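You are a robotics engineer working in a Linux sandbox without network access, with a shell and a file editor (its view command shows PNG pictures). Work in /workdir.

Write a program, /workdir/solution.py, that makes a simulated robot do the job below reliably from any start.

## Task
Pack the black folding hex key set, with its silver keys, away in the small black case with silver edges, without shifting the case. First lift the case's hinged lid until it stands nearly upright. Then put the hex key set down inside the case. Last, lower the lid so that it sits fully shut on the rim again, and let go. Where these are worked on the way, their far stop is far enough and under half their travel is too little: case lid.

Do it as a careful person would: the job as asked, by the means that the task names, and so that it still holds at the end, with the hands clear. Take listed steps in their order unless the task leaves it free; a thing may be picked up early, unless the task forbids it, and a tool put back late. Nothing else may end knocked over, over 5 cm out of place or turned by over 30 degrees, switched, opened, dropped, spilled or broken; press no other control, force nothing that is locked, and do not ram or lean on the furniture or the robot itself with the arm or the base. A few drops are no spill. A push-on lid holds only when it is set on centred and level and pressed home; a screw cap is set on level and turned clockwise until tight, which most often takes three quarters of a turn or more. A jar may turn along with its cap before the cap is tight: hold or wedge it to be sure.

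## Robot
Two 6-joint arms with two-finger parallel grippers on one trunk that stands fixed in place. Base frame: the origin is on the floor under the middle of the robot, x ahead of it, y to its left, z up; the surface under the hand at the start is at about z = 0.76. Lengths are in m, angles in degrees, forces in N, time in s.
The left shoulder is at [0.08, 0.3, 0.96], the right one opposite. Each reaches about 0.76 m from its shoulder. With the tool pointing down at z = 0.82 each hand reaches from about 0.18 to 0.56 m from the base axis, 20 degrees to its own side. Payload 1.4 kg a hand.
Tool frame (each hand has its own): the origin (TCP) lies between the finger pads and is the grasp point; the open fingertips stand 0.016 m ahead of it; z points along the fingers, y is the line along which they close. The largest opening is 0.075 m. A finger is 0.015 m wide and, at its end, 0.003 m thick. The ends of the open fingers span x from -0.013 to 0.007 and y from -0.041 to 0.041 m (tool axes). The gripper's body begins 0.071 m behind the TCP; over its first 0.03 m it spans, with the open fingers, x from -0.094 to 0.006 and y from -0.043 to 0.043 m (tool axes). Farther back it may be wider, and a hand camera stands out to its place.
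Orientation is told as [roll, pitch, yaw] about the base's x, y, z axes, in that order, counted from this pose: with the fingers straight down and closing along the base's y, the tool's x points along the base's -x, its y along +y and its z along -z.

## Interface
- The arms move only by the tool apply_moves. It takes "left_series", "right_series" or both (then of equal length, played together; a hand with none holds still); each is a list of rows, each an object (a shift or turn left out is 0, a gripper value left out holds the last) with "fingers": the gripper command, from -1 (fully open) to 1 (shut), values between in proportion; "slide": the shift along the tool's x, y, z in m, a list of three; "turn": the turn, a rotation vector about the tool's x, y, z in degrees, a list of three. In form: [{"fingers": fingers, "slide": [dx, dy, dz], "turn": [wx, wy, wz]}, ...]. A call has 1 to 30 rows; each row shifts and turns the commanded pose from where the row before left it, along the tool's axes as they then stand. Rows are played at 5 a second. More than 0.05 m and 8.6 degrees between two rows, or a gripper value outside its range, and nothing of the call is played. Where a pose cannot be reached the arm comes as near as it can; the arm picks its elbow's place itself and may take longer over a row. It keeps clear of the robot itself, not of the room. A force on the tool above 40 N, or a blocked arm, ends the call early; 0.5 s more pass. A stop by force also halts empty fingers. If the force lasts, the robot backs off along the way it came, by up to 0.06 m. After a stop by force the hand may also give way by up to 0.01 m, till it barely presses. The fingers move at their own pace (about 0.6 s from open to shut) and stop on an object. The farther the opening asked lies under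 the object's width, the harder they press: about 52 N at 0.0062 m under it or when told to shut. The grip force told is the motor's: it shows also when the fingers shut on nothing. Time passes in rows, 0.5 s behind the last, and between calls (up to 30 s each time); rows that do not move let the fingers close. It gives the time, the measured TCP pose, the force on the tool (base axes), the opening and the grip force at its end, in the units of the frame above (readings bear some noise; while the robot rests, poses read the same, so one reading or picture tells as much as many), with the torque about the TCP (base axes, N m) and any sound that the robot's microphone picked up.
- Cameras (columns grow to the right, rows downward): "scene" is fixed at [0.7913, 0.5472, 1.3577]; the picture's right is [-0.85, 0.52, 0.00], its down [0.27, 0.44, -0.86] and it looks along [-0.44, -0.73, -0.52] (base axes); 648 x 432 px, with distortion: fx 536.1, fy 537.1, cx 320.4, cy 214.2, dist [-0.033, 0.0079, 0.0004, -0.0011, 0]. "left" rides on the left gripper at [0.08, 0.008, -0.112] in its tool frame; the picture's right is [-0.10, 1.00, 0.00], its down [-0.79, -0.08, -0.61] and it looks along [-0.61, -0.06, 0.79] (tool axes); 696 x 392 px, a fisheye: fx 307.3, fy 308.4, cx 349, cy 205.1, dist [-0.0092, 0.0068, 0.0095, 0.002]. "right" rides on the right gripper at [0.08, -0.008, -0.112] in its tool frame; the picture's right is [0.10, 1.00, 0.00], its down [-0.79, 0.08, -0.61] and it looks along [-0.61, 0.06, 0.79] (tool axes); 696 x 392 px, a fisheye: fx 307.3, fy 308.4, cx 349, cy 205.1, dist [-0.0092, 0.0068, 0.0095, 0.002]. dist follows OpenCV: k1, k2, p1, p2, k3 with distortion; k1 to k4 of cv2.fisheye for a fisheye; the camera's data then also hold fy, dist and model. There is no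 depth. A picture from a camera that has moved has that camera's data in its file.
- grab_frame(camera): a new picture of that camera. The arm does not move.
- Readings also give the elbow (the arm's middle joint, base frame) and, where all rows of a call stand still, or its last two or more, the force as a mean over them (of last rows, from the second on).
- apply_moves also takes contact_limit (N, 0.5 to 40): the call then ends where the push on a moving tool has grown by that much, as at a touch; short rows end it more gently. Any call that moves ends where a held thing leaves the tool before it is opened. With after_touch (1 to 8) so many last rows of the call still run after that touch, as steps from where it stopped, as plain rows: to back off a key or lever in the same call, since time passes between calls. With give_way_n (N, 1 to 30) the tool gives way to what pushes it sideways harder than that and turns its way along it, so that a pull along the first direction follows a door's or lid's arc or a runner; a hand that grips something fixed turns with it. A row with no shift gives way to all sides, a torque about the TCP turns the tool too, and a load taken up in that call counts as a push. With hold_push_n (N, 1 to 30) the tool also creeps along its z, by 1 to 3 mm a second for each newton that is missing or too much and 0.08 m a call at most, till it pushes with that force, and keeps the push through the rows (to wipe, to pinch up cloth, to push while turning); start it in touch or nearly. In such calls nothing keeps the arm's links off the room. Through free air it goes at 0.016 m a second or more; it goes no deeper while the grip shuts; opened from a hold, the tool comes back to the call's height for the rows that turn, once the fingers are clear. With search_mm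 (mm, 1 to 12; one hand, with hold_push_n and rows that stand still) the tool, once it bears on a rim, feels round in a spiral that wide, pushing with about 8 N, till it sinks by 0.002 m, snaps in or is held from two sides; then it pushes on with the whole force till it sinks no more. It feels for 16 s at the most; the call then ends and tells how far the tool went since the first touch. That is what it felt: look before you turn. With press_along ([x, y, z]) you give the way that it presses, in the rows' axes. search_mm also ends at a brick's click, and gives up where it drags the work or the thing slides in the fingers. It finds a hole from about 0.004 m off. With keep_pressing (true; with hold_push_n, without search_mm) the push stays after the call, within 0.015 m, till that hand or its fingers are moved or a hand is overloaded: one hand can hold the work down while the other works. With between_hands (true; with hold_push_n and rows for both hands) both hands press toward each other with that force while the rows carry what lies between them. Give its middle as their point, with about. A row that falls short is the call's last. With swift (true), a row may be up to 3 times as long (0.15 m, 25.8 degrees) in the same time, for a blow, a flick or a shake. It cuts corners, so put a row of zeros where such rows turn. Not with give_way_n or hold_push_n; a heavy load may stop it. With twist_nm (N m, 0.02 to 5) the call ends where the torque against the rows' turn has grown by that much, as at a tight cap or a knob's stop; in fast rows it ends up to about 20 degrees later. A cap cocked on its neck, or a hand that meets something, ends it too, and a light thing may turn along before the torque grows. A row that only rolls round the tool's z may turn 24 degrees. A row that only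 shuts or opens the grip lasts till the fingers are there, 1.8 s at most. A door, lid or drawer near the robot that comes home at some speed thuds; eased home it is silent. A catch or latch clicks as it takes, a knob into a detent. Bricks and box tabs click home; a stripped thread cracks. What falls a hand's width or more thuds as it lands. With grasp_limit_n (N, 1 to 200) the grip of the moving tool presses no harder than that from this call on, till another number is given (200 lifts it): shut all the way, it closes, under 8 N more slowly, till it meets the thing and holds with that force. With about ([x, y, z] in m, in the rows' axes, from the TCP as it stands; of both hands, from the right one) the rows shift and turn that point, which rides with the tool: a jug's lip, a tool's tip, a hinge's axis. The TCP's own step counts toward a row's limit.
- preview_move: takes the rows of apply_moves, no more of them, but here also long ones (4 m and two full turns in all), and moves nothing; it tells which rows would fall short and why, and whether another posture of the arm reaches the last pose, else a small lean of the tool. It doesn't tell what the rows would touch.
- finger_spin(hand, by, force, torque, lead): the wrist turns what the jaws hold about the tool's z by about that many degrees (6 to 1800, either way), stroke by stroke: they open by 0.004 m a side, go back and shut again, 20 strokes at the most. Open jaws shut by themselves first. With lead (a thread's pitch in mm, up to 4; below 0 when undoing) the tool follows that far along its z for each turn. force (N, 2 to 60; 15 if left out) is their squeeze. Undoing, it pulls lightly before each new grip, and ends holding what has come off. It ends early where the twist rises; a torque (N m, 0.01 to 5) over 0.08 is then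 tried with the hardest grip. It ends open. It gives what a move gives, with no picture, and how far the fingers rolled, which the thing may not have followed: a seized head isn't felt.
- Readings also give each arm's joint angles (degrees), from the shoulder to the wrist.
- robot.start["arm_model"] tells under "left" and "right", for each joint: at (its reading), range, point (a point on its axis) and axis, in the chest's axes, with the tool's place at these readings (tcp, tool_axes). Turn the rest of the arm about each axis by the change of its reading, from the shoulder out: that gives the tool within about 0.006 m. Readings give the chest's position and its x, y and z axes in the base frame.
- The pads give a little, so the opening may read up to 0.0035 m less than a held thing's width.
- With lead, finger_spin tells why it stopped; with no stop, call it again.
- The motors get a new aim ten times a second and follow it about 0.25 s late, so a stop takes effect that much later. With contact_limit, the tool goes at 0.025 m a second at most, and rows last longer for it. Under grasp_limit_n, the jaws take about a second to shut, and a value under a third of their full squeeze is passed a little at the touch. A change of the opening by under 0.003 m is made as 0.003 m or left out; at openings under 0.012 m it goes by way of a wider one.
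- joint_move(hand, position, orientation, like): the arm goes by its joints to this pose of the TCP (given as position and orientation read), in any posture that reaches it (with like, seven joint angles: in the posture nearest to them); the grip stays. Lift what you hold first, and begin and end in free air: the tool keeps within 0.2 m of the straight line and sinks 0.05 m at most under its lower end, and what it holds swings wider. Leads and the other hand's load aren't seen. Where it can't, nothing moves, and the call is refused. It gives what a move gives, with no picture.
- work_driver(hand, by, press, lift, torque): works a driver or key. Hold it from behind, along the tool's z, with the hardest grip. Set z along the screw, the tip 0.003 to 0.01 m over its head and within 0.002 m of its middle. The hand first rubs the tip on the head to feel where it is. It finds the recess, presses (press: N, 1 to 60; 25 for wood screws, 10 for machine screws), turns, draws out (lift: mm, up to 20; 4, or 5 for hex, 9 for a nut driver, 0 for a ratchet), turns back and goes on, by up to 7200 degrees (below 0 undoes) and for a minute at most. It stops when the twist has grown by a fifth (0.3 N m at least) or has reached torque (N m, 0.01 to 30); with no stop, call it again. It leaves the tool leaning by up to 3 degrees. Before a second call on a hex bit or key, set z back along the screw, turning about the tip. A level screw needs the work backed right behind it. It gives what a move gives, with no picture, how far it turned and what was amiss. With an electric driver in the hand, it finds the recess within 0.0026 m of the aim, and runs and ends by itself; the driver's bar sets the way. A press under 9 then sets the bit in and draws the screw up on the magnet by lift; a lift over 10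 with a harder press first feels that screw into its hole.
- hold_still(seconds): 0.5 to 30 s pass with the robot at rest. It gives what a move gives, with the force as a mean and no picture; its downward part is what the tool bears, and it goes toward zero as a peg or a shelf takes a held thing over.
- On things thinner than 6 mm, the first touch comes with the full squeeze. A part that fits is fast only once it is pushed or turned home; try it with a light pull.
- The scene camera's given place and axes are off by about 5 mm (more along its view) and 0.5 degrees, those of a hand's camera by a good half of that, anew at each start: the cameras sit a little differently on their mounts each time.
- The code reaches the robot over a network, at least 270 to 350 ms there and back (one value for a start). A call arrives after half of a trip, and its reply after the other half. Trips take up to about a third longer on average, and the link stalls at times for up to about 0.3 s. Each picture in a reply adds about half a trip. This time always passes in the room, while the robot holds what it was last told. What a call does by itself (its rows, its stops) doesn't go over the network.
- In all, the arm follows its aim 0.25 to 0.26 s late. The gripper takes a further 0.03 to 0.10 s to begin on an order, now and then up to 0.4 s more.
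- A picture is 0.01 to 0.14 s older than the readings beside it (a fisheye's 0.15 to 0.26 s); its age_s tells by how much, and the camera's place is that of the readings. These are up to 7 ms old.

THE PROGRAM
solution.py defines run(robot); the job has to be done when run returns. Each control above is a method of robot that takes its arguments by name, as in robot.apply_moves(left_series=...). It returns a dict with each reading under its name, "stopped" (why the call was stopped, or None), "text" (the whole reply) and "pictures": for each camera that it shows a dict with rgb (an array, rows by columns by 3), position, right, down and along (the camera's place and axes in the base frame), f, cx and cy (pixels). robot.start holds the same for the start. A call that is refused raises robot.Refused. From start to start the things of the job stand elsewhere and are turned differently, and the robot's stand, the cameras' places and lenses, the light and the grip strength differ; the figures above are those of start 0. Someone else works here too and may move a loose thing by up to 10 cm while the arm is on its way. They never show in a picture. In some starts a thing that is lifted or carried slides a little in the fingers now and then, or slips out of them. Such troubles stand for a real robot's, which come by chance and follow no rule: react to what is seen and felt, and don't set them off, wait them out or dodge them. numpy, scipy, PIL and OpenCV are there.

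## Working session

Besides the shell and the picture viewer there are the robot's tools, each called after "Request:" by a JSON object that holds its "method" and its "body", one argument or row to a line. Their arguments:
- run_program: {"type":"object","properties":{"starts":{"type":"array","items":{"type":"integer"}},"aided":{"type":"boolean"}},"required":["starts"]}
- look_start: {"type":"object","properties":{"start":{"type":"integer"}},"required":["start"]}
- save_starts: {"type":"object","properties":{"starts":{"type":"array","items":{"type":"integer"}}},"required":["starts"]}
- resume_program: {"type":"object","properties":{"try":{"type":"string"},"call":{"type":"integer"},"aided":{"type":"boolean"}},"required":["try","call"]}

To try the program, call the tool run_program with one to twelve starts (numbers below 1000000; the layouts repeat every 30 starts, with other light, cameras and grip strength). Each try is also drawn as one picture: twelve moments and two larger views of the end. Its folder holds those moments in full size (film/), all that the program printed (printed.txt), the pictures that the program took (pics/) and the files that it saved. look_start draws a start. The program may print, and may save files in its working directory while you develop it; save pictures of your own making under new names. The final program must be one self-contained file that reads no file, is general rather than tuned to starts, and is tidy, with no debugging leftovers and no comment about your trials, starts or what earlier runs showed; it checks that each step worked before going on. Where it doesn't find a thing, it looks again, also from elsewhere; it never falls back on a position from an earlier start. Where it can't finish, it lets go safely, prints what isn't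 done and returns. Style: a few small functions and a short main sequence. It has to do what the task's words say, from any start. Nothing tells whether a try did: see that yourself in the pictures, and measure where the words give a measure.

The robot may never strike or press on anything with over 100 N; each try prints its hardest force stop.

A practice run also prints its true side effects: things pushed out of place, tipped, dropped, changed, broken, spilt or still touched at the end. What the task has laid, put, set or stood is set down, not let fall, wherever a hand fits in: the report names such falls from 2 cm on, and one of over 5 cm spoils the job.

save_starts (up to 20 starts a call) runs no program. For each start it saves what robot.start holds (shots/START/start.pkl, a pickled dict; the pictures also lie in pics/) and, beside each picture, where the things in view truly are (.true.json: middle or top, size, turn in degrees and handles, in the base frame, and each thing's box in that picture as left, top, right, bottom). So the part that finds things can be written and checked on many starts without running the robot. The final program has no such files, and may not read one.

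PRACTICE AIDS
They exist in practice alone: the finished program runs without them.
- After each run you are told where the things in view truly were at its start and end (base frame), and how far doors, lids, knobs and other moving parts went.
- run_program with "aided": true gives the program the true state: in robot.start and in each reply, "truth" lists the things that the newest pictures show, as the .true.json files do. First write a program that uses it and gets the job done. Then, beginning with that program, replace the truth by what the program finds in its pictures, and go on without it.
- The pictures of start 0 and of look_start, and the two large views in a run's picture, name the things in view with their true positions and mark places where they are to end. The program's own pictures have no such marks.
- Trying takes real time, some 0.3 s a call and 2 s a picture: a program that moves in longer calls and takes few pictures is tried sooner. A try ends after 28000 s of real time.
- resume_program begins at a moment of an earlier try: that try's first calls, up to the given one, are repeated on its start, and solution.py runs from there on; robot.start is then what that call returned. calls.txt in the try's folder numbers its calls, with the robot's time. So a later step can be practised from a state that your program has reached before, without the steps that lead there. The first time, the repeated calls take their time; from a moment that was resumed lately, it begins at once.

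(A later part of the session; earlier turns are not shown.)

```bash
cd /workdir; ls; ls dev; wc -l dev/p*.py dev/d1.py; cat dev/p1.py
```

```text
dev
pics
runs
shots
solution.py
start0
viz
arm.py
build.py
common.py
d1.py
dbg.py
dims0.pkl
dims1.pkl
drop.py
drops1.pkl
drops2.pkl
e1.py
e2.py
e3.py
e4.py
e5.py
find.py
fing.pkl
fing2.pkl
jl.py
jl2.py
kin.py
lay.py
lib0.py
models.py
mont.py
old
ov.py
p1.py
p2.py
p3.py
p4.py
ref.pkl
rs.py
sl.py
sub.py
t1.pkl
t1.py
t10.py
t11.py
t12.py
t13.py
t14.py
t15.py
t16.py
t17.py
t18.py
t19.py
t2.py
t20.py
t21.py
t22.py
t23.py
t24.py
t25.py
t26.py
t27.py
t28.py
t29.py
t3.py
t30.py
t31.py
t32.py
t33.py
t34.py
t35.py
t36.py
t37.py
t38.py
t39.py
t4.py
t40.py
t41.py
t42.py
t43.py
t44.py
t45.py
t5.py
t6.py
t7.py
t8.py
t9.py
tiles.py
vis.py
x1.py
x2.py
x3.py
x4.py
x5.py
  327 dev/p1.py
  221 dev/p2.py
  289 dev/p3.py
  282 dev/p4.py
  105 dev/d1.py
 1224 total
"""Opens the small case, sets the hex key set down inside it and shuts the lid.

Things are found by fitting edge models to the pictures. Each contact is planned for the hand that reaches it best,
measured again with that hand's camera just before the touch, and checked afterwards.
"""
import cv2
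import numpy as np
from numpy.linalg import inv, norm
from scipy.linalg import eigvalsh
from scipy.ndimage import distance_transform_edt, map_coordinates
from scipy.spatial import ConvexHull
from scipy.spatial.transform import Rotation

X, Y, Z = np.eye(3)
TABLE, CLUTTER = 0.76, 0.83
RANDOM = np.random.default_rng(0)


class Setback(Exception):
    """One attempt at a step went wrong; the step can be tried again."""


# ---------------------------------------------------------------- geometry

def unit(v):
    return v / (norm(v, axis=-1, keepdims=True) + 1e-12)


def rot(axis, degrees=1.0):
    v = np.asarray(axis, float) * np.asarray(degrees, float)[..., None]
    return Rotation.from_rotvec(v.reshape(-1, 3), degrees=True).as_matrix().reshape(v.shape + (3,))


def turn_of(R):
    return Rotation.from_matrix(R).as_rotvec(degrees=True)


def frame(R=np.eye(3), p=(0, 0, 0)):
    R, p = np.asarray(R), np.asarray(p)
    T = np.zeros(np.broadcast_shapes(R.shape[:-2], p.shape[:-1]) + (4, 4))
    T[..., :3, :3], T[..., :3, 3], T[..., 3, 3] = R, p, 1
    return T


def shift(p):
    return frame(p=p)


def about(R, point):
    return frame(R, point - R @ point)


def place(T, points):
    return points @ np.swapaxes(T[..., :3, :3], -1, -2) + T[..., None, :3, 3]


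def grid(*axes):
    return np.stack(np.meshgrid(*axes, indexing='ij'), -1).reshape(-1, len(axes)).astype(float)


def over(value):
    return np.maximum(value, 0)


def on_top(points):
    return (np.abs(points[..., :2] - [0.525, 0]) < [0.325, 0.45]).all(-1)


def cheapest(cost, low, high, count):
    """The numbers between low and high with the least cost: random samples, then ever closer ones round the best."""
    low, high = np.array(low, float), np.array(high, float)
    x = RANDOM.uniform(low, high, (count, len(low)))
    for spread in (0.1, 0.06, 0.04, 0.02, 0.01, 0.005, 0):
        costs = np.concatenate([cost(part) for part in np.array_split(x, len(x) // 2000 + 1)])
        best = x[costs.argsort()[:count // 100]]
        noise = RANDOM.normal(0, spread, (20 * len(best), len(low))) * (high - low)
        x = np.r_[best, np.clip(np.repeat(best, 20, 0) + noise, low, high)]
    return costs.min(), best[0]


def around(x, low, high):
    """Narrow bounds round the numbers x, within the wide ones."""
    reach = 0.04 * np.subtract(high, low)
    return np.maximum(x - reach, low), np.minimum(x + reach, high)


# ---------------------------------------------------------------- edge models in pictures

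AIR, BLACK, METAL, GREY, HIDDEN = range(5)


class Solid:
    """A convex part: its bounding planes, and points and directions along its edges."""

    def __init__(self, look, *corners):
        corners = np.concatenate(corners)
        self.look, self.planes = look, np.unique(ConvexHull(corners).equations.round(6), axis=0)
        on = np.abs(corners @ self.planes[:, :3].T + self.planes[:, 3]) < 1e-5
        points, along = [], []
        for i, j in zip(*np.nonzero(np.triu(on.astype(int) @ on.T >= 2, 1))):
            edge = corners[j] - corners[i]
            n = int(norm(edge) / 0.004) + 1
            points += [corners[i] + edge * (k + 0.5) / n for k in range(n)]
            along += [unit(edge)] * n
        self.points, self.along = np.array(points), np.array(along)

    def hit(self, origin, rays):
        """How far along each ray the part is met (9 where it is missed), and how squarely."""
        slope = rays @ self.planes[:, :3].T + 1e-12
        t = -(self.planes[:, :3] @ origin + self.planes[:, 3]) / slope
        enter, leave = np.where(slope < 0, t, 0), np.where(slope > 0, t, 9).min(1)
        face = np.arange(len(rays)), enter.argmax(1)
        return np.where(enter[face] < leave, enter[face], 9), -slope[face] / norm(rays, axis=1)


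class Picture:
    """A picture as two planes: red, in which black parts stand out, and red less blue, in which grey ones do."""

    def __init__(self, data):
        self.data = data
        self.pose = frame(np.stack([data[k] for k in ('right', 'down', 'along')], 1), data['position'])
        rgb = cv2.GaussianBlur(data['rgb'].astype(np.float32), (0, 0), 0.7)
        self.planes = red, warm = np.stack([rgb[..., 0], over(rgb[..., 0] - rgb[..., 2])])
        self.wood = ((warm > 0.25 * red) & (red > 0.5 * np.median(red))).astype(np.float32)

    @property
    def eye(self):
        return self.pose[:3, 3]

    def pixel(self, points):
        x, y, z = np.moveaxis((points - self.eye) @ self.pose[:3, :3], -1, 0)
        c, r = self.data, np.hypot(x, y) + 1e-9
        if c['model'] == 'fisheye':
            a, terms = np.minimum(np.arctan2(r, z), 1.5), c['dist']
        else:
            a, terms = np.minimum(r / np.maximum(z, 1e-6), 1.5), c['dist'][:2]
        scale = a * np.polyval([*terms[::-1], 1], a * a) / r
        return np.stack([c['cx'] + c['f'] * x * scale, c['cy'] + c['fy'] * y * scale], -1)

    def inside(self, uv):
        c = self.data
        framed = ((uv > 3) & (uv < np.array(c['rgb'].shape[1::-1]) - 4)).all(-1)
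        return framed & (np.hypot(uv[..., 0] - c['cx'], uv[..., 1] - c['cy']) < 1.08 * c['f'])

    def shows(self, marked, points):
        """Which points fall on marked pixels."""
        uv = self.pixel(points)
        return self.inside(uv) & (map_coordinates(marked, uv.T[::-1], order=0) > 0)

    def covered(self, points, scene):
        """Which points lie in or behind the solids of a scene."""
        rays = points - self.eye
        return np.any([rays[:, 0] > 9] + [s.hit(place(inv(T), self.eye)[0], rays @ T[:3, :3])[0] < 1 for solids, T in scene for s in solids], 0)

    def value(self, plane, uv, order=1):
        return map_coordinates(self.planes, np.broadcast_arrays(plane, uv[..., 1], uv[..., 0]), order=order, mode='nearest')


class Outline:
    """The edges of a scene, a list of (solids, pose), that show in a picture as a step from dark to light.

    Black faces count unless they are seen so flat that they mirror; grey ones count against the wooden top.
    """

    def __init__(self, pic, scene, count=9999):
        parts = [(g, s, T, inv(T)) for g, (solids, T) in enumerate(scene) for s in solids]
        drawn = [part for part in parts if part[1].look != HIDDEN]
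        group = np.concatenate([[g] * len(s.points) for g, s, _, _ in drawn])
        rays = np.concatenate([place(T, s.points) for _, s, T, _ in drawn]) - pic.eye
        along = np.concatenate([s.along @ T[:3, :3].T for _, s, T, _ in drawn])
        reach = norm(rays, axis=1)
        across = unit(np.cross(along, rays)) * reach[:, None] / pic.data['f']
        fan = np.concatenate([rays + k * across for k in (-1.7, -0.3, 0.3, 1.7, 0)])
        hits = np.array([s.hit(place(back, pic.eye)[0], fan @ back[:3, :3].T) for _, s, _, back in parts])
        first = hits[:, 0].argmin(0)
        (depth, square), first = hits[first, :, np.arange(len(fan))].T.reshape(2, 5, -1), first.reshape(5, -1)
        behind = pic.eye + rays * (TABLE - pic.eye[2]) / np.minimum(rays[:, 2:], -1e-6)
        looks = np.where(depth < 9, np.array([s.look for _, s, _, _ in parts])[first], AIR)[:4]
        black = (looks[1:3] == BLACK).any(0)
        dark = looks == np.where(black, BLACK, GREY)
        shown = (dark[0] == dark[1]) & (dark[1] != dark[2]) & (dark[2] == dark[3])
        shown &= np.where(black, np.where(dark[1], square[0], square[3]) > 0.2, (looks == AIR).any(0) & on_top(behind))
        shown &= (looks != HIDDEN).all(0) & (depth[4] > 1 - 0.002 / reach) & pic.inside(pic.pixel(rays + pic.eye))
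        shown &= shown.cumsum() % max(1, shown.sum() // count) == 0
        ends = pic.eye + np.stack([rays, rays + across * np.where(dark[1], 1, -1)[:, None]], 1)
        self.pic, self.plane, self.size = pic, np.where(black, 0, 1)[shown], shown.sum()
        self.local = [place(inv(T), ends[shown & (group == g)].reshape(-1, 3)) for g, (_, T) in enumerate(scene)]

    def pixels(self, scene):
        """Where the edges lie for other poses of the scene, and the way to their lighter side."""
        uv = self.pic.pixel(np.concatenate([place(T, p) for (_, T), p in zip(scene, self.local) if len(p)], -2))
        return uv[..., ::2, :], unit(uv[..., 1::2, :] - uv[..., ::2, :])

    def contrast(self, scene, *steps):
        uv, normal = self.pixels(scene)
        dark, light = (np.stack([self.pic.value(self.plane, uv + side * k * normal, 0) for k in steps]) for side in (-1, 1))
        return (np.clip((light - dark) / (light + dark + 25), -0.2, 0.5) * self.pic.inside(uv)).mean((0, -1))

    def offsets(self, uv, normal, span):
        """For each edge point: how far along its normal the picture's step lies, and how clear it is."""
        t = np.arange(-span - 2, span + 2.1, 0.5)
        line = self.pic.value(self.plane[:, None], uv[:, None] + t[:, None] * normal[:, None])
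        rise, level, t = line[:, 4:] - line[:, :-4], line[:, 4:] + line[:, :-4] + 25, t[3:-3]
        peak = (rise[:, 1:-1] >= rise[:, :-2]) & (rise[:, 1:-1] >= rise[:, 2:])
        clear = np.minimum(rise / level, 0.3)[:, 1:-1] / 0.3 * peak
        n, i = np.arange(len(uv)), (clear * np.exp(-0.7 * (t / span) ** 2)).argmax(1)
        a, b, c = rise[n, i], rise[n, i + 1], rise[n, i + 2]
        return t[i] + 0.25 * np.clip((a - c) / (a - 2 * b + c - 1e-6), -1, 1), np.clip(clear[n, i] * 2 - 0.4, 0, 1)


def fit(pic, model, prior, sigma, start, spans):
    """Adjusts the numbers of model(numbers) till its edges lie on the picture's. Gives a score, the numbers and the doubt left in them.

    The score is the share of edges found; it is low unless they are found in both directions of the picture.
    """
    x, sigma = np.array(start, float), np.asarray(sigma, float)
    for span in spans:
        edges = Outline(pic, model(x))
        if edges.size < 20:
            return 0.0, x, sigma
        uv, normal = edges.pixels(model(x))
        offset, clear = edges.offsets(uv, normal, span)
        J = ((edges.pixels(model(x + 0.01 * np.diag(sigma)))[0] - uv) * normal).sum(-1).T * 100
        step, pull = np.zeros(len(x)), (prior - x) / np.where(sigma > 0, sigma, np.inf)
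        for scale in (0.6, 0.4, 0.3, 0.3):
            w = 0.3 * clear / (1 + ((offset - J @ step) / (scale * span)) ** 2) ** 2
            step = np.linalg.solve(J.T * w @ J + np.eye(len(x)), J.T * w @ offset + pull)
        x += step * sigma
    found = clear * np.exp(-((offset - J @ step) / 1.5) ** 2)
    ways = normal.T * np.where(edges.plane, 0.4, 1)
    shares = eigvalsh(ways * found @ normal + 0.5 * np.eye(2), ways @ normal + np.eye(2))
    return float(np.sqrt(shares.prod())), x, sigma * np.sqrt(np.diag(inv(J.T * w @ J + np.eye(len(x)))))


def best_fit(pic, model, prior, sigma, starts, spans=(14, 10, 7, 5, 3, 2)):
    return max((fit(pic, model, prior, sigma, x, spans) for x in starts), key=lambda result: result[0])


def peaks(scores, tries, apart, count):
    found = []
    for _ in range(count):
        found.append(tries[scores.argmax()])
        scores = np.where((np.abs(tries - found[-1]) < apart).all(1), -9, scores)
    return found


# ---------------------------------------------------------------- the things
# The case's x runs along the hinge, its y from the front to the hinge; both things have their origin under their middle.

RIM, LID_TOP, FLOOR = 0.09, 0.11, 0.004
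HALF = np.array([0.0675, 0.0376])
HINGE = np.array([0, 0.038, RIM])
KEYS_MIDDLE = np.array([0, 0, 0.0095])


def strip(i, j, heights):
    corners = HALF + [(-0.009, 0.0001), (0.0001, -0.009), (0.0018, 0.0018)]
    return Solid(METAL, [(i * x, j * y, z) for x, y in corners for z in heights])


def slab(look, heights, wider=0.0):
    return Solid(look, grid(*np.outer(HALF + wider, [-1, 1]), heights))


def side_plate(s):
    outline = [(-0.046, 0.003), (-0.043, 0), (0.042, 0), (0.047, 0.005), (0.047, 0.0135), (0.042, 0.0185), (-0.043, 0.0185), (-0.046, 0.0155)]
    return Solid(BLACK, [(x, s * y, z) for x, z in outline for y in (0.0113, 0.0154)])


BODY = [slab(BLACK, (0, RIM + 0.0001))] + [strip(i, j, (0, RIM)) for i in (-1, 1) for j in (-1, 1)]
LID = [slab(BLACK, (RIM - 0.0001, 0.105)), slab(METAL, (0.105, LID_TOP), 0.0003), slab(GREY, (LID_TOP, LID_TOP + 0.0001), 0.0003),
       Solid(GREY, grid((-0.05, -0.03), (-0.0415, -0.0377), (0.1, 0.1127))), strip(-1, -1, (RIM, 0.105)), strip(1, -1, (RIM, 0.105))]
KEYS = [side_plate(-1), side_plate(1), Solid(BLACK, grid((-0.0395, 0.0415), (-0.0144, 0.0144), (0, 0.0025))),
        Solid(METAL, grid([0.0434], (-0.0095, 0.0095), (0.006, 0.0173)), grid([-0.009], [0.0095], (0.0295, 0.0325)),
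              grid([-0.029], [-0.0095], (0.02, 0.025)))]


def hinged(angle):
    return about(rot(-X, angle), HINGE)


def rolled(angle):
    """The hex key set as it lies when it is rolled about its long axis."""
    return shift(0.006 * np.abs(np.sin(np.radians(angle)))[..., None] * Z) @ about(rot(X, angle), KEYS_MIDDLE)


class Thing:
    """What is known of a thing. Its angle is that of the lid, or the roll of the hex key set."""

    def __init__(self, name, parts, size, height, angle_doubt):
        self.name, self.parts, self.size, self.height, self.angle_doubt = name, parts, size, height, angle_doubt
        self.place, self.yaw, self.angle, self.angles, self.may_be = None, 0.0, 0.0, [0], on_top

    @property
    def pose(self):
        return frame(rot(Z, self.yaw), self.place)

    def model(self, error, mask):
        """The scene for the numbers: place (3), yaw, three from which error() makes the camera's error, angle."""
        return lambda x: self.parts(error(x[..., 4:7]) @ frame(rot(Z, x[..., 3]), x[..., :3]), x[..., 7]) + mask

    def search(self, pic, angle, doubt, mask):
        """Tries every place and yaw where the picture shows something black on the wooden top."""
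        model, pitch, turn = self.model(lambda v: about(rot(v), pic.eye), mask), 0.003 + 0.025 * self.size, np.eye(8)[3]
        likely = cv2.erode(pic.planes[0], np.ones((int(self.size * 300),) * 2)) < 0.3 * np.median(pic.planes[0]) + 15
        likely &= cv2.blur(pic.wood, (int(self.size * 1000) + 30,) * 2) > 0.25

        def fitting(x):
            middles = x[:, :3] + 0.3 * self.size * Z
            return pic.shows(likely, middles) & ~pic.covered(middles, mask) & self.may_be(middles)

        spots = grid(np.arange(0.2, 0.85, pitch), np.arange(-0.45, 0.45, pitch), [TABLE], *[[0]] * 4, [angle])
        spots = spots[fitting(spots)]
        if not len(spots):
            return 0.0, None
        spots[:, 3] = np.degrees(np.arctan2(*(spots[:, :2] - pic.eye[:2]).T[::-1]))
        middle = spots[norm(pic.pixel(spots[:, :3]) - [pic.data['cx'], 0.7 * pic.data['cy']], axis=1).argmin()]
        turns, scores = np.arange(0, 360, 9)[:, None] * turn, []
        for t in turns:
            edges = Outline(pic, model(middle + t), 40)
            scores.append(edges.contrast(model(spots + t), pitch * 550) if edges.size else np.zeros(len(spots)))
        starts = peaks(np.concatenate(scores), np.concatenate(spots + turns[:, None]), [0.02, 0.02, 1, 25, 1, 1, 1, 1], 12)
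        sigma = [0.02, 0.02, 0.002, 15, doubt, doubt, doubt, self.angle_doubt * (angle > 0)]
        results = [fit(pic, model, x, sigma, x, (6, 4, 3, 2)) for s in starts for x in (s, s + 180 * turn)]
        return max(((score * fitting(x[None])[0], x) for score, x, _ in results), key=lambda result: result[0])
```

```bash
cd /workdir; cat dev/p2.py
```

```text
# ---------------------------------------------------------------- the arms
# Joints are base, shoulder, elbow (0 when stretched), wrist pitch, wrist yaw and roll.

UPPER, FORE, LINK, HAND, OFFSET = 0.264, 0.2522, 0.074, 0.1663, 0.044
LOWEST, HIGHEST = np.array([[-100, -60, 12, -84, -84, -113], [100, 110, 140, 84, 84, 113]])
PARKED = np.array([0, -50, 116, 40, 0, 0.0])
SAG = np.array([0, 0.7, -0.7, 1.6, 0, 0])
WIDE, EMPTY = 0.075, 0.012
P0, P1, PZ, PW = 0.3, 0.5, 0.003, 1.5
SEEN = 0.47  # the least score of a fit that is believed


def to_joints(root, T):
    """The joint angles for tool poses. Beyond the arm's reach the elbow's angle is negative."""
    x, z = T[..., :3, 0], T[..., :3, 2]
    w = T[..., :3, 3] - OFFSET * x - HAND * z - root
    out = unit(w * [1, 1, 0])
    pitch = np.arctan2(-z[..., 2], (z * out).sum(-1))
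    r, h = (w * out).sum(-1) - LINK * np.cos(pitch) - 0.02, w[..., 2] + LINK * np.sin(pitch)
    stretch = (r * r + h * h - UPPER ** 2 - FORE ** 2) / (2 * UPPER * FORE)
    elbow = np.arccos(np.clip(stretch, -1, 1)) - over(stretch - 1)
    shoulder = np.arctan2(r, h) - np.arctan2(FORE * np.sin(elbow), UPPER + FORE * np.cos(elbow))
    down = -np.sin(pitch)[..., None] * out - np.cos(pitch)[..., None] * Z
    yaw = np.arcsin(np.clip((z * np.cross(Z, out)).sum(-1), -1, 1))
    roll = np.arctan2((x * np.cross(z, down)).sum(-1), (x * down).sum(-1))
    wrist = pitch - shoulder - elbow + np.radians(76.24)
    return np.degrees(np.stack([np.arctan2(w[..., 1], w[..., 0]), shoulder, elbow, wrist, yaw, roll], -1))


def to_pose(root, q):
    base, shoulder, elbow, pitch, yaw, roll = np.moveaxis(q, -1, 0)
    return (frame(rot(Z, base), root) @ frame(rot(Y, shoulder), 0.02 * X) @ frame(rot(Y, elbow), UPPER * Z)
            @ frame(rot(Y, pitch + 13.76), FORE * Z) @ frame(rot(X, -yaw), LINK * Z) @ frame(rot(Z, roll)) @ shift([OFFSET, 0, HAND]))


def strain(q):
    """A cost that is small for easy postures, and 10 or more beyond the joints' limits or with the wrist at the stand."""
    wrist = UPPER * np.exp(1j * np.radians(q[..., 1])) + FORE * np.exp(1j * np.radians(q[..., 1] + q[..., 2]))
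    at_stand = 100 * over(np.minimum(0.18 - wrist.imag * np.cos(np.radians(q[..., 0])), -wrist.real))
    beyond = (over(LOWEST - q) + over(q - HIGHEST)).sum(-1) + at_stand
    near = (over(1 - np.minimum(q - LOWEST, HIGHEST - q) / [9, 9, 25, 9, 9, 9]) ** 2).sum(-1)
    return near + 0.2 * (q[..., 4] / 90) ** 2 + 10 * (beyond > 0) + beyond


def stick(q):
    """By how many degrees friction holds each joint back; the shoulder's grows as the arm reaches out."""
    return np.array([0.19, 0.4 + 0.7 * abs(np.sin(np.radians(q[1]))), 0.42, 0.28, 0.3, 0.25])


def hand_points(gap):
    """Points on the fingers, the gripper's body, its motor and its camera, in the tool's frame."""
    fingers = [(x, s * (gap / 2 + np.interp(-z, [-0.016, 0.015, 0.052], [0.003, 0.007, 0.021])), z)
               for z in np.linspace(0.016, -0.062, 10) for x in np.linspace(0.007, z - 0.024, 2 + int((0.02 - z) / 0.025)) for s in (-1, 1)]
    body = grid(np.linspace(-0.094, 0.006, 5), np.linspace(-0.043, 0.043, 5), (-0.071, -0.1))
    body = body[(np.abs(body[:, 0] + 0.044) > 0.04) | (np.abs(body[:, 1]) > 0.04)]
    motor = np.concatenate(rot(Z, np.arange(0, 360, 45))[:, None] @ grid([0.033], [0], (-0.125, -0.155, -0.19))[..., None])[..., 0] - OFFSET * X
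    return np.r_[fingers, body, motor, grid((0.063, 0.105), (-0.025, 0.025), (-0.1, -0.145)), grid((0.02, 0.04), [0], [-0.12])]


FINGER_POINTS = 64  # so many of the hand's points lie on the fingers


def finger(s):
    tip = grid((0.0073, -0.0042), (-s * 0.0004, s * 0.0022), [0.0131])
    middle = grid((0.0078, -0.033), (s * 0.0008, s * 0.0069), [-0.015])
    return [Solid(BLACK, tip, middle), Solid(BLACK, middle, grid((0.0085, -0.075), (s * 0.0008, s * 0.0216), [-0.052]))]


FINGERS = {s: finger(s) for s in (-1, 1)}
FINGER_MASKS = {s: [Solid(HIDDEN, grid((0.01, -0.012), (-s * 0.003, s * 0.006), [0.018]), grid((0.01, -0.09), (-s * 0.003, s * 0.024), (-0.052, -0.07)))]
                for s in (-1, 1)}
BODY_MASK = [Solid(HIDDEN, grid((-0.1, 0.012), (-0.07, 0.07), (-0.2, -0.045)))]
KEYS_MASK = [Solid(HIDDEN, grid((-0.051, 0.051), (-0.019, 0.019), (-0.003, 0.03)))]
KEYS_POINTS = np.r_[grid(np.linspace(-0.046, 0.046, 9), (-0.0155, 0.0155), (0, 0.019)), [(-0.009, 0.01, 0.033), (-0.03, -0.01, 0.026)]]


class Hand:
    """One arm. It keeps what its camera has shown of its errors: the camera's mount and the wrist joints' offsets."""

    def __init__(self, robot, name):
        self.robot, self.name, self.side = robot, name, 1 if name == 'left' else -1
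        self.root = np.array(robot.start['chest position']) + [0.06, 0.3 * self.side, 0]
        self.signs, self.zeros = np.array([-self.side, 1, 1, 1, self.side, -self.side]), np.array([0, 0, 13.76, 0, 90, 0])
        self.note(robot.start)
        self.aim, self.bias = self.read, 0  # the commanded joint angles, and what they must lie off the wanted ones
        self.home = self.looked_from = self.read
        self.offsets, self.play_left = SAG, np.array([2.6, 1.5, 4])
        self.mount = inv(to_pose(self.root, self.read)) @ Picture(robot.start['pictures'][name]).pose
        self.given_mount, self.mount_score = self.mount, 0.4
        self.load, self.rest = None, None  # while the hex key set is held: its pose in the tool's frame, and the tool's to lay it down
        self.way_out = []  # the poses through which it draws back from its present work

    def note(self, reply):
        self.read = (np.delete(reply[self.name + '_joint angles'], 2) - self.zeros) * self.signs
        self.gap = reply[self.name + '_finger_gap']

    def foot(self, offsets):
        """The arm's root as it goes with these offsets: in the home posture the tool's place is read rightly."""
        return self.root + (to_pose(self.root, self.home) - to_pose(self.root, self.home + offsets))[..., :3, 3]

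    def pose(self, q=None, more=0):
        return to_pose(self.foot(self.offsets + more), (self.read if q is None else q) + self.offsets + more)

    def joints(self, T):
        return to_joints(self.foot(self.offsets), T) - self.offsets

    def points(self):
        own = hand_points(self.gap)
        return own if self.load is None else np.r_[own, place(self.load, KEYS_POINTS)]

    def check(self, reply):
        self.note(reply)
        if reply['stopped'] or 'short by' in reply['text']:
            self.aim, self.bias = self.read, 0
            raise Setback(reply['stopped'] or 'the arm fell short')
        if self.load is not None and self.gap < EMPTY:
            raise Setback('the hex key set has slipped out')

    def play(self, rows, **options):
        for i in range(0, len(rows), 30):
            self.check(self.robot.apply_moves(**{self.name + '_series': rows[i:i + 30]}, **options))

    def grip(self, gap, force=200):
        if abs(gap - self.gap) > 0.002:
            self.play([{'fingers': 1 - 2 * gap / WIDE}], grasp_limit_n=force)

    def jump(self, q):
        """Goes by the robot's own joint move, which also makes the commanded pose known exactly; else by rows."""
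        T = to_pose(self.root, q)
        angles = Rotation.from_matrix(T[:3, :3] @ rot(Y, 180)).as_euler('xyz', degrees=True)
        like = np.insert(q * self.signs + self.zeros, 2, 0)
        try:
            self.check(self.robot.joint_move(hand=self.name, position=T[:3, 3].tolist(), orientation=angles.tolist(), like=like.tolist()))
            self.aim, self.bias = q, 0
        except self.robot.Refused:
            self.follow([q], 0.02)

    def follow(self, path, pace):
        """Moves through these joint angles, commanding each joint ahead by what its friction holds it back."""
        aims, last, way, rows = [self.aim], self.read, 0, []
        for q in path:
            way = np.clip(way + (q - last) / 0.2, -1, 1)
            count = int(max(norm((self.pose(q) - self.pose(last))[:3, 3]) / pace, norm(q - last) / (200 * pace))) + 1
            aims += list(np.linspace(last, q, count + 1)[1:] + way * stick(q) + self.bias)
            last = q
        poses = to_pose(self.root, np.array(aims))
        for step in inv(poses[:-1]) @ poses[1:]:
            turn = turn_of(step[:3, :3])
            count = int(max(norm(step[:3, 3]) / 0.049, norm(turn) / 8.5)) + 1
            rows += [{'slide': (step[:3, 3] @ rot(turn, k / count) / count).tolist(), 'turn': (turn / count).tolist()} for k in range(count)]
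        self.play(rows)
        self.aim, self.bias = aims[-1], np.clip(self.bias + 0.6 * (last - self.read), -2, 2)

    def move(self, T, pace=0.006, tries=1):
        """Moves straight to a pose; with more tries, corrects what is left."""
        for _ in range(tries):
            now = self.pose()
            share = np.linspace(0, 1, int(norm((T - now)[:3, 3]) / 0.02) + 2)[1:]
            poses = frame(rot(turn_of(T[:3, :3] @ now[:3, :3].T), share) @ now[:3, :3], now[:3, 3] + np.outer(share, (T - now)[:3, 3]))
            self.follow(np.clip(self.joints(poses), LOWEST - 2, HIGHEST + 2), pace)
            if norm((T - self.pose())[:3, 3]) < 0.0017:
                return

    def picture(self):
        """A picture at rest, with the camera's pose corrected. Open fingers in it show how the camera sits on its mount."""
        self.check(self.robot.hold_still(seconds=1))
        pic = Picture(self.robot.grab_frame(camera=self.name)['pictures'][self.name])

        def fingers(x):
            T = pic.pose @ inv(self.given_mount) @ shift(x)
            return [(FINGERS[s], T @ shift(s * WIDE / 2 * Y)) for s in (-1, 1)] + [(BODY_MASK, T)]

        if self.gap > WIDE - 0.002:
            score, x, _ = fit(pic, fingers, np.zeros(3), [0.003] * 3, np.zeros(3), (14, 10, 7, 5, 3, 2))
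            if score > self.mount_score:
                self.mount_score, self.mount = score, shift(-x) @ self.given_mount
        pic.pose = self.pose() @ self.mount
        return pic

    def mask(self, with_load=True):
        T = self.pose()
        own = [(FINGER_MASKS[s], T @ shift(s * self.gap / 2 * Y)) for s in (-1, 1)] + [(BODY_MASK, T)]
        return own + ([(KEYS_MASK, T @ self.load)] if with_load and self.load is not None else [])

    def look(self, thing, doubt, angles, others=()):
        """Measures a thing that lies about where it is thought to; gives the fit's score, None if it is out of view."""
        pic, wrist, change = self.picture(), np.eye(6)[3:], min(norm(self.read - self.looked_from) / 80, 1)
        doubt, play = doubt + 0.002 * change, np.hypot(self.play_left, P0 + P1 * change)
        model = thing.model(lambda v: self.pose() @ inv(self.pose(more=v @ wrist)), self.mask() + list(others))
        results = []
        for angle in angles:
            prior = np.r_[thing.place[:2], TABLE, thing.yaw, 0, 0, 0, angle]
            sigma = np.r_[doubt, doubt, PZ, 100 * doubt + 0.5, play, 80 * doubt * thing.angle_doubt * (len(angles) > 1 or angle > 0)]
            edges, tries = Outline(pic, model(prior), 80), RANDOM.normal(prior, 1.8 * sigma, (5000, 8))
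            if edges.size >= 30:
                starts = peaks(edges.contrast(model(tries), 3, 8), tries, sigma + 1e-6, 4)
                results.append(best_fit(pic, model, prior, sigma * [PW, PW, 1, 1, 1, 1, 1, 1], starts))
        if not results:
            return None
        score, x, left = max(results, key=lambda result: result[0] - 0.001 * min(abs(result[1][7] - thing.angle), 50))
        if score > SEEN:
            thing.place, thing.yaw, thing.angle = x[:3], x[3], x[7]
            self.offsets, self.play_left, self.looked_from = self.offsets + x[4:7] @ wrist, left[4:7], self.read
        return score

    def look_at_load(self):
        """Measures how the hex key set sits between the fingers."""
        pic, T, mask = self.picture(), self.pose(), self.mask(with_load=False)

        def load(x):
            return shift(x[..., :3]) @ about(rot(x[..., 3:]), 0.007 * Z) @ self.load

        def model(x):
            return [(KEYS, T @ load(x))] + mask

        starts = grid((-0.006, 0, 0.006), [0], [0], [0], (-24, -12, 0, 12, 24), [0])
        score, x, _ = best_fit(pic, model, np.zeros(6), [0.006, 0.0007, 0.004, 1.5, 12, 1], starts)
        if score > 0.35:
            self.load = load(x)
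```

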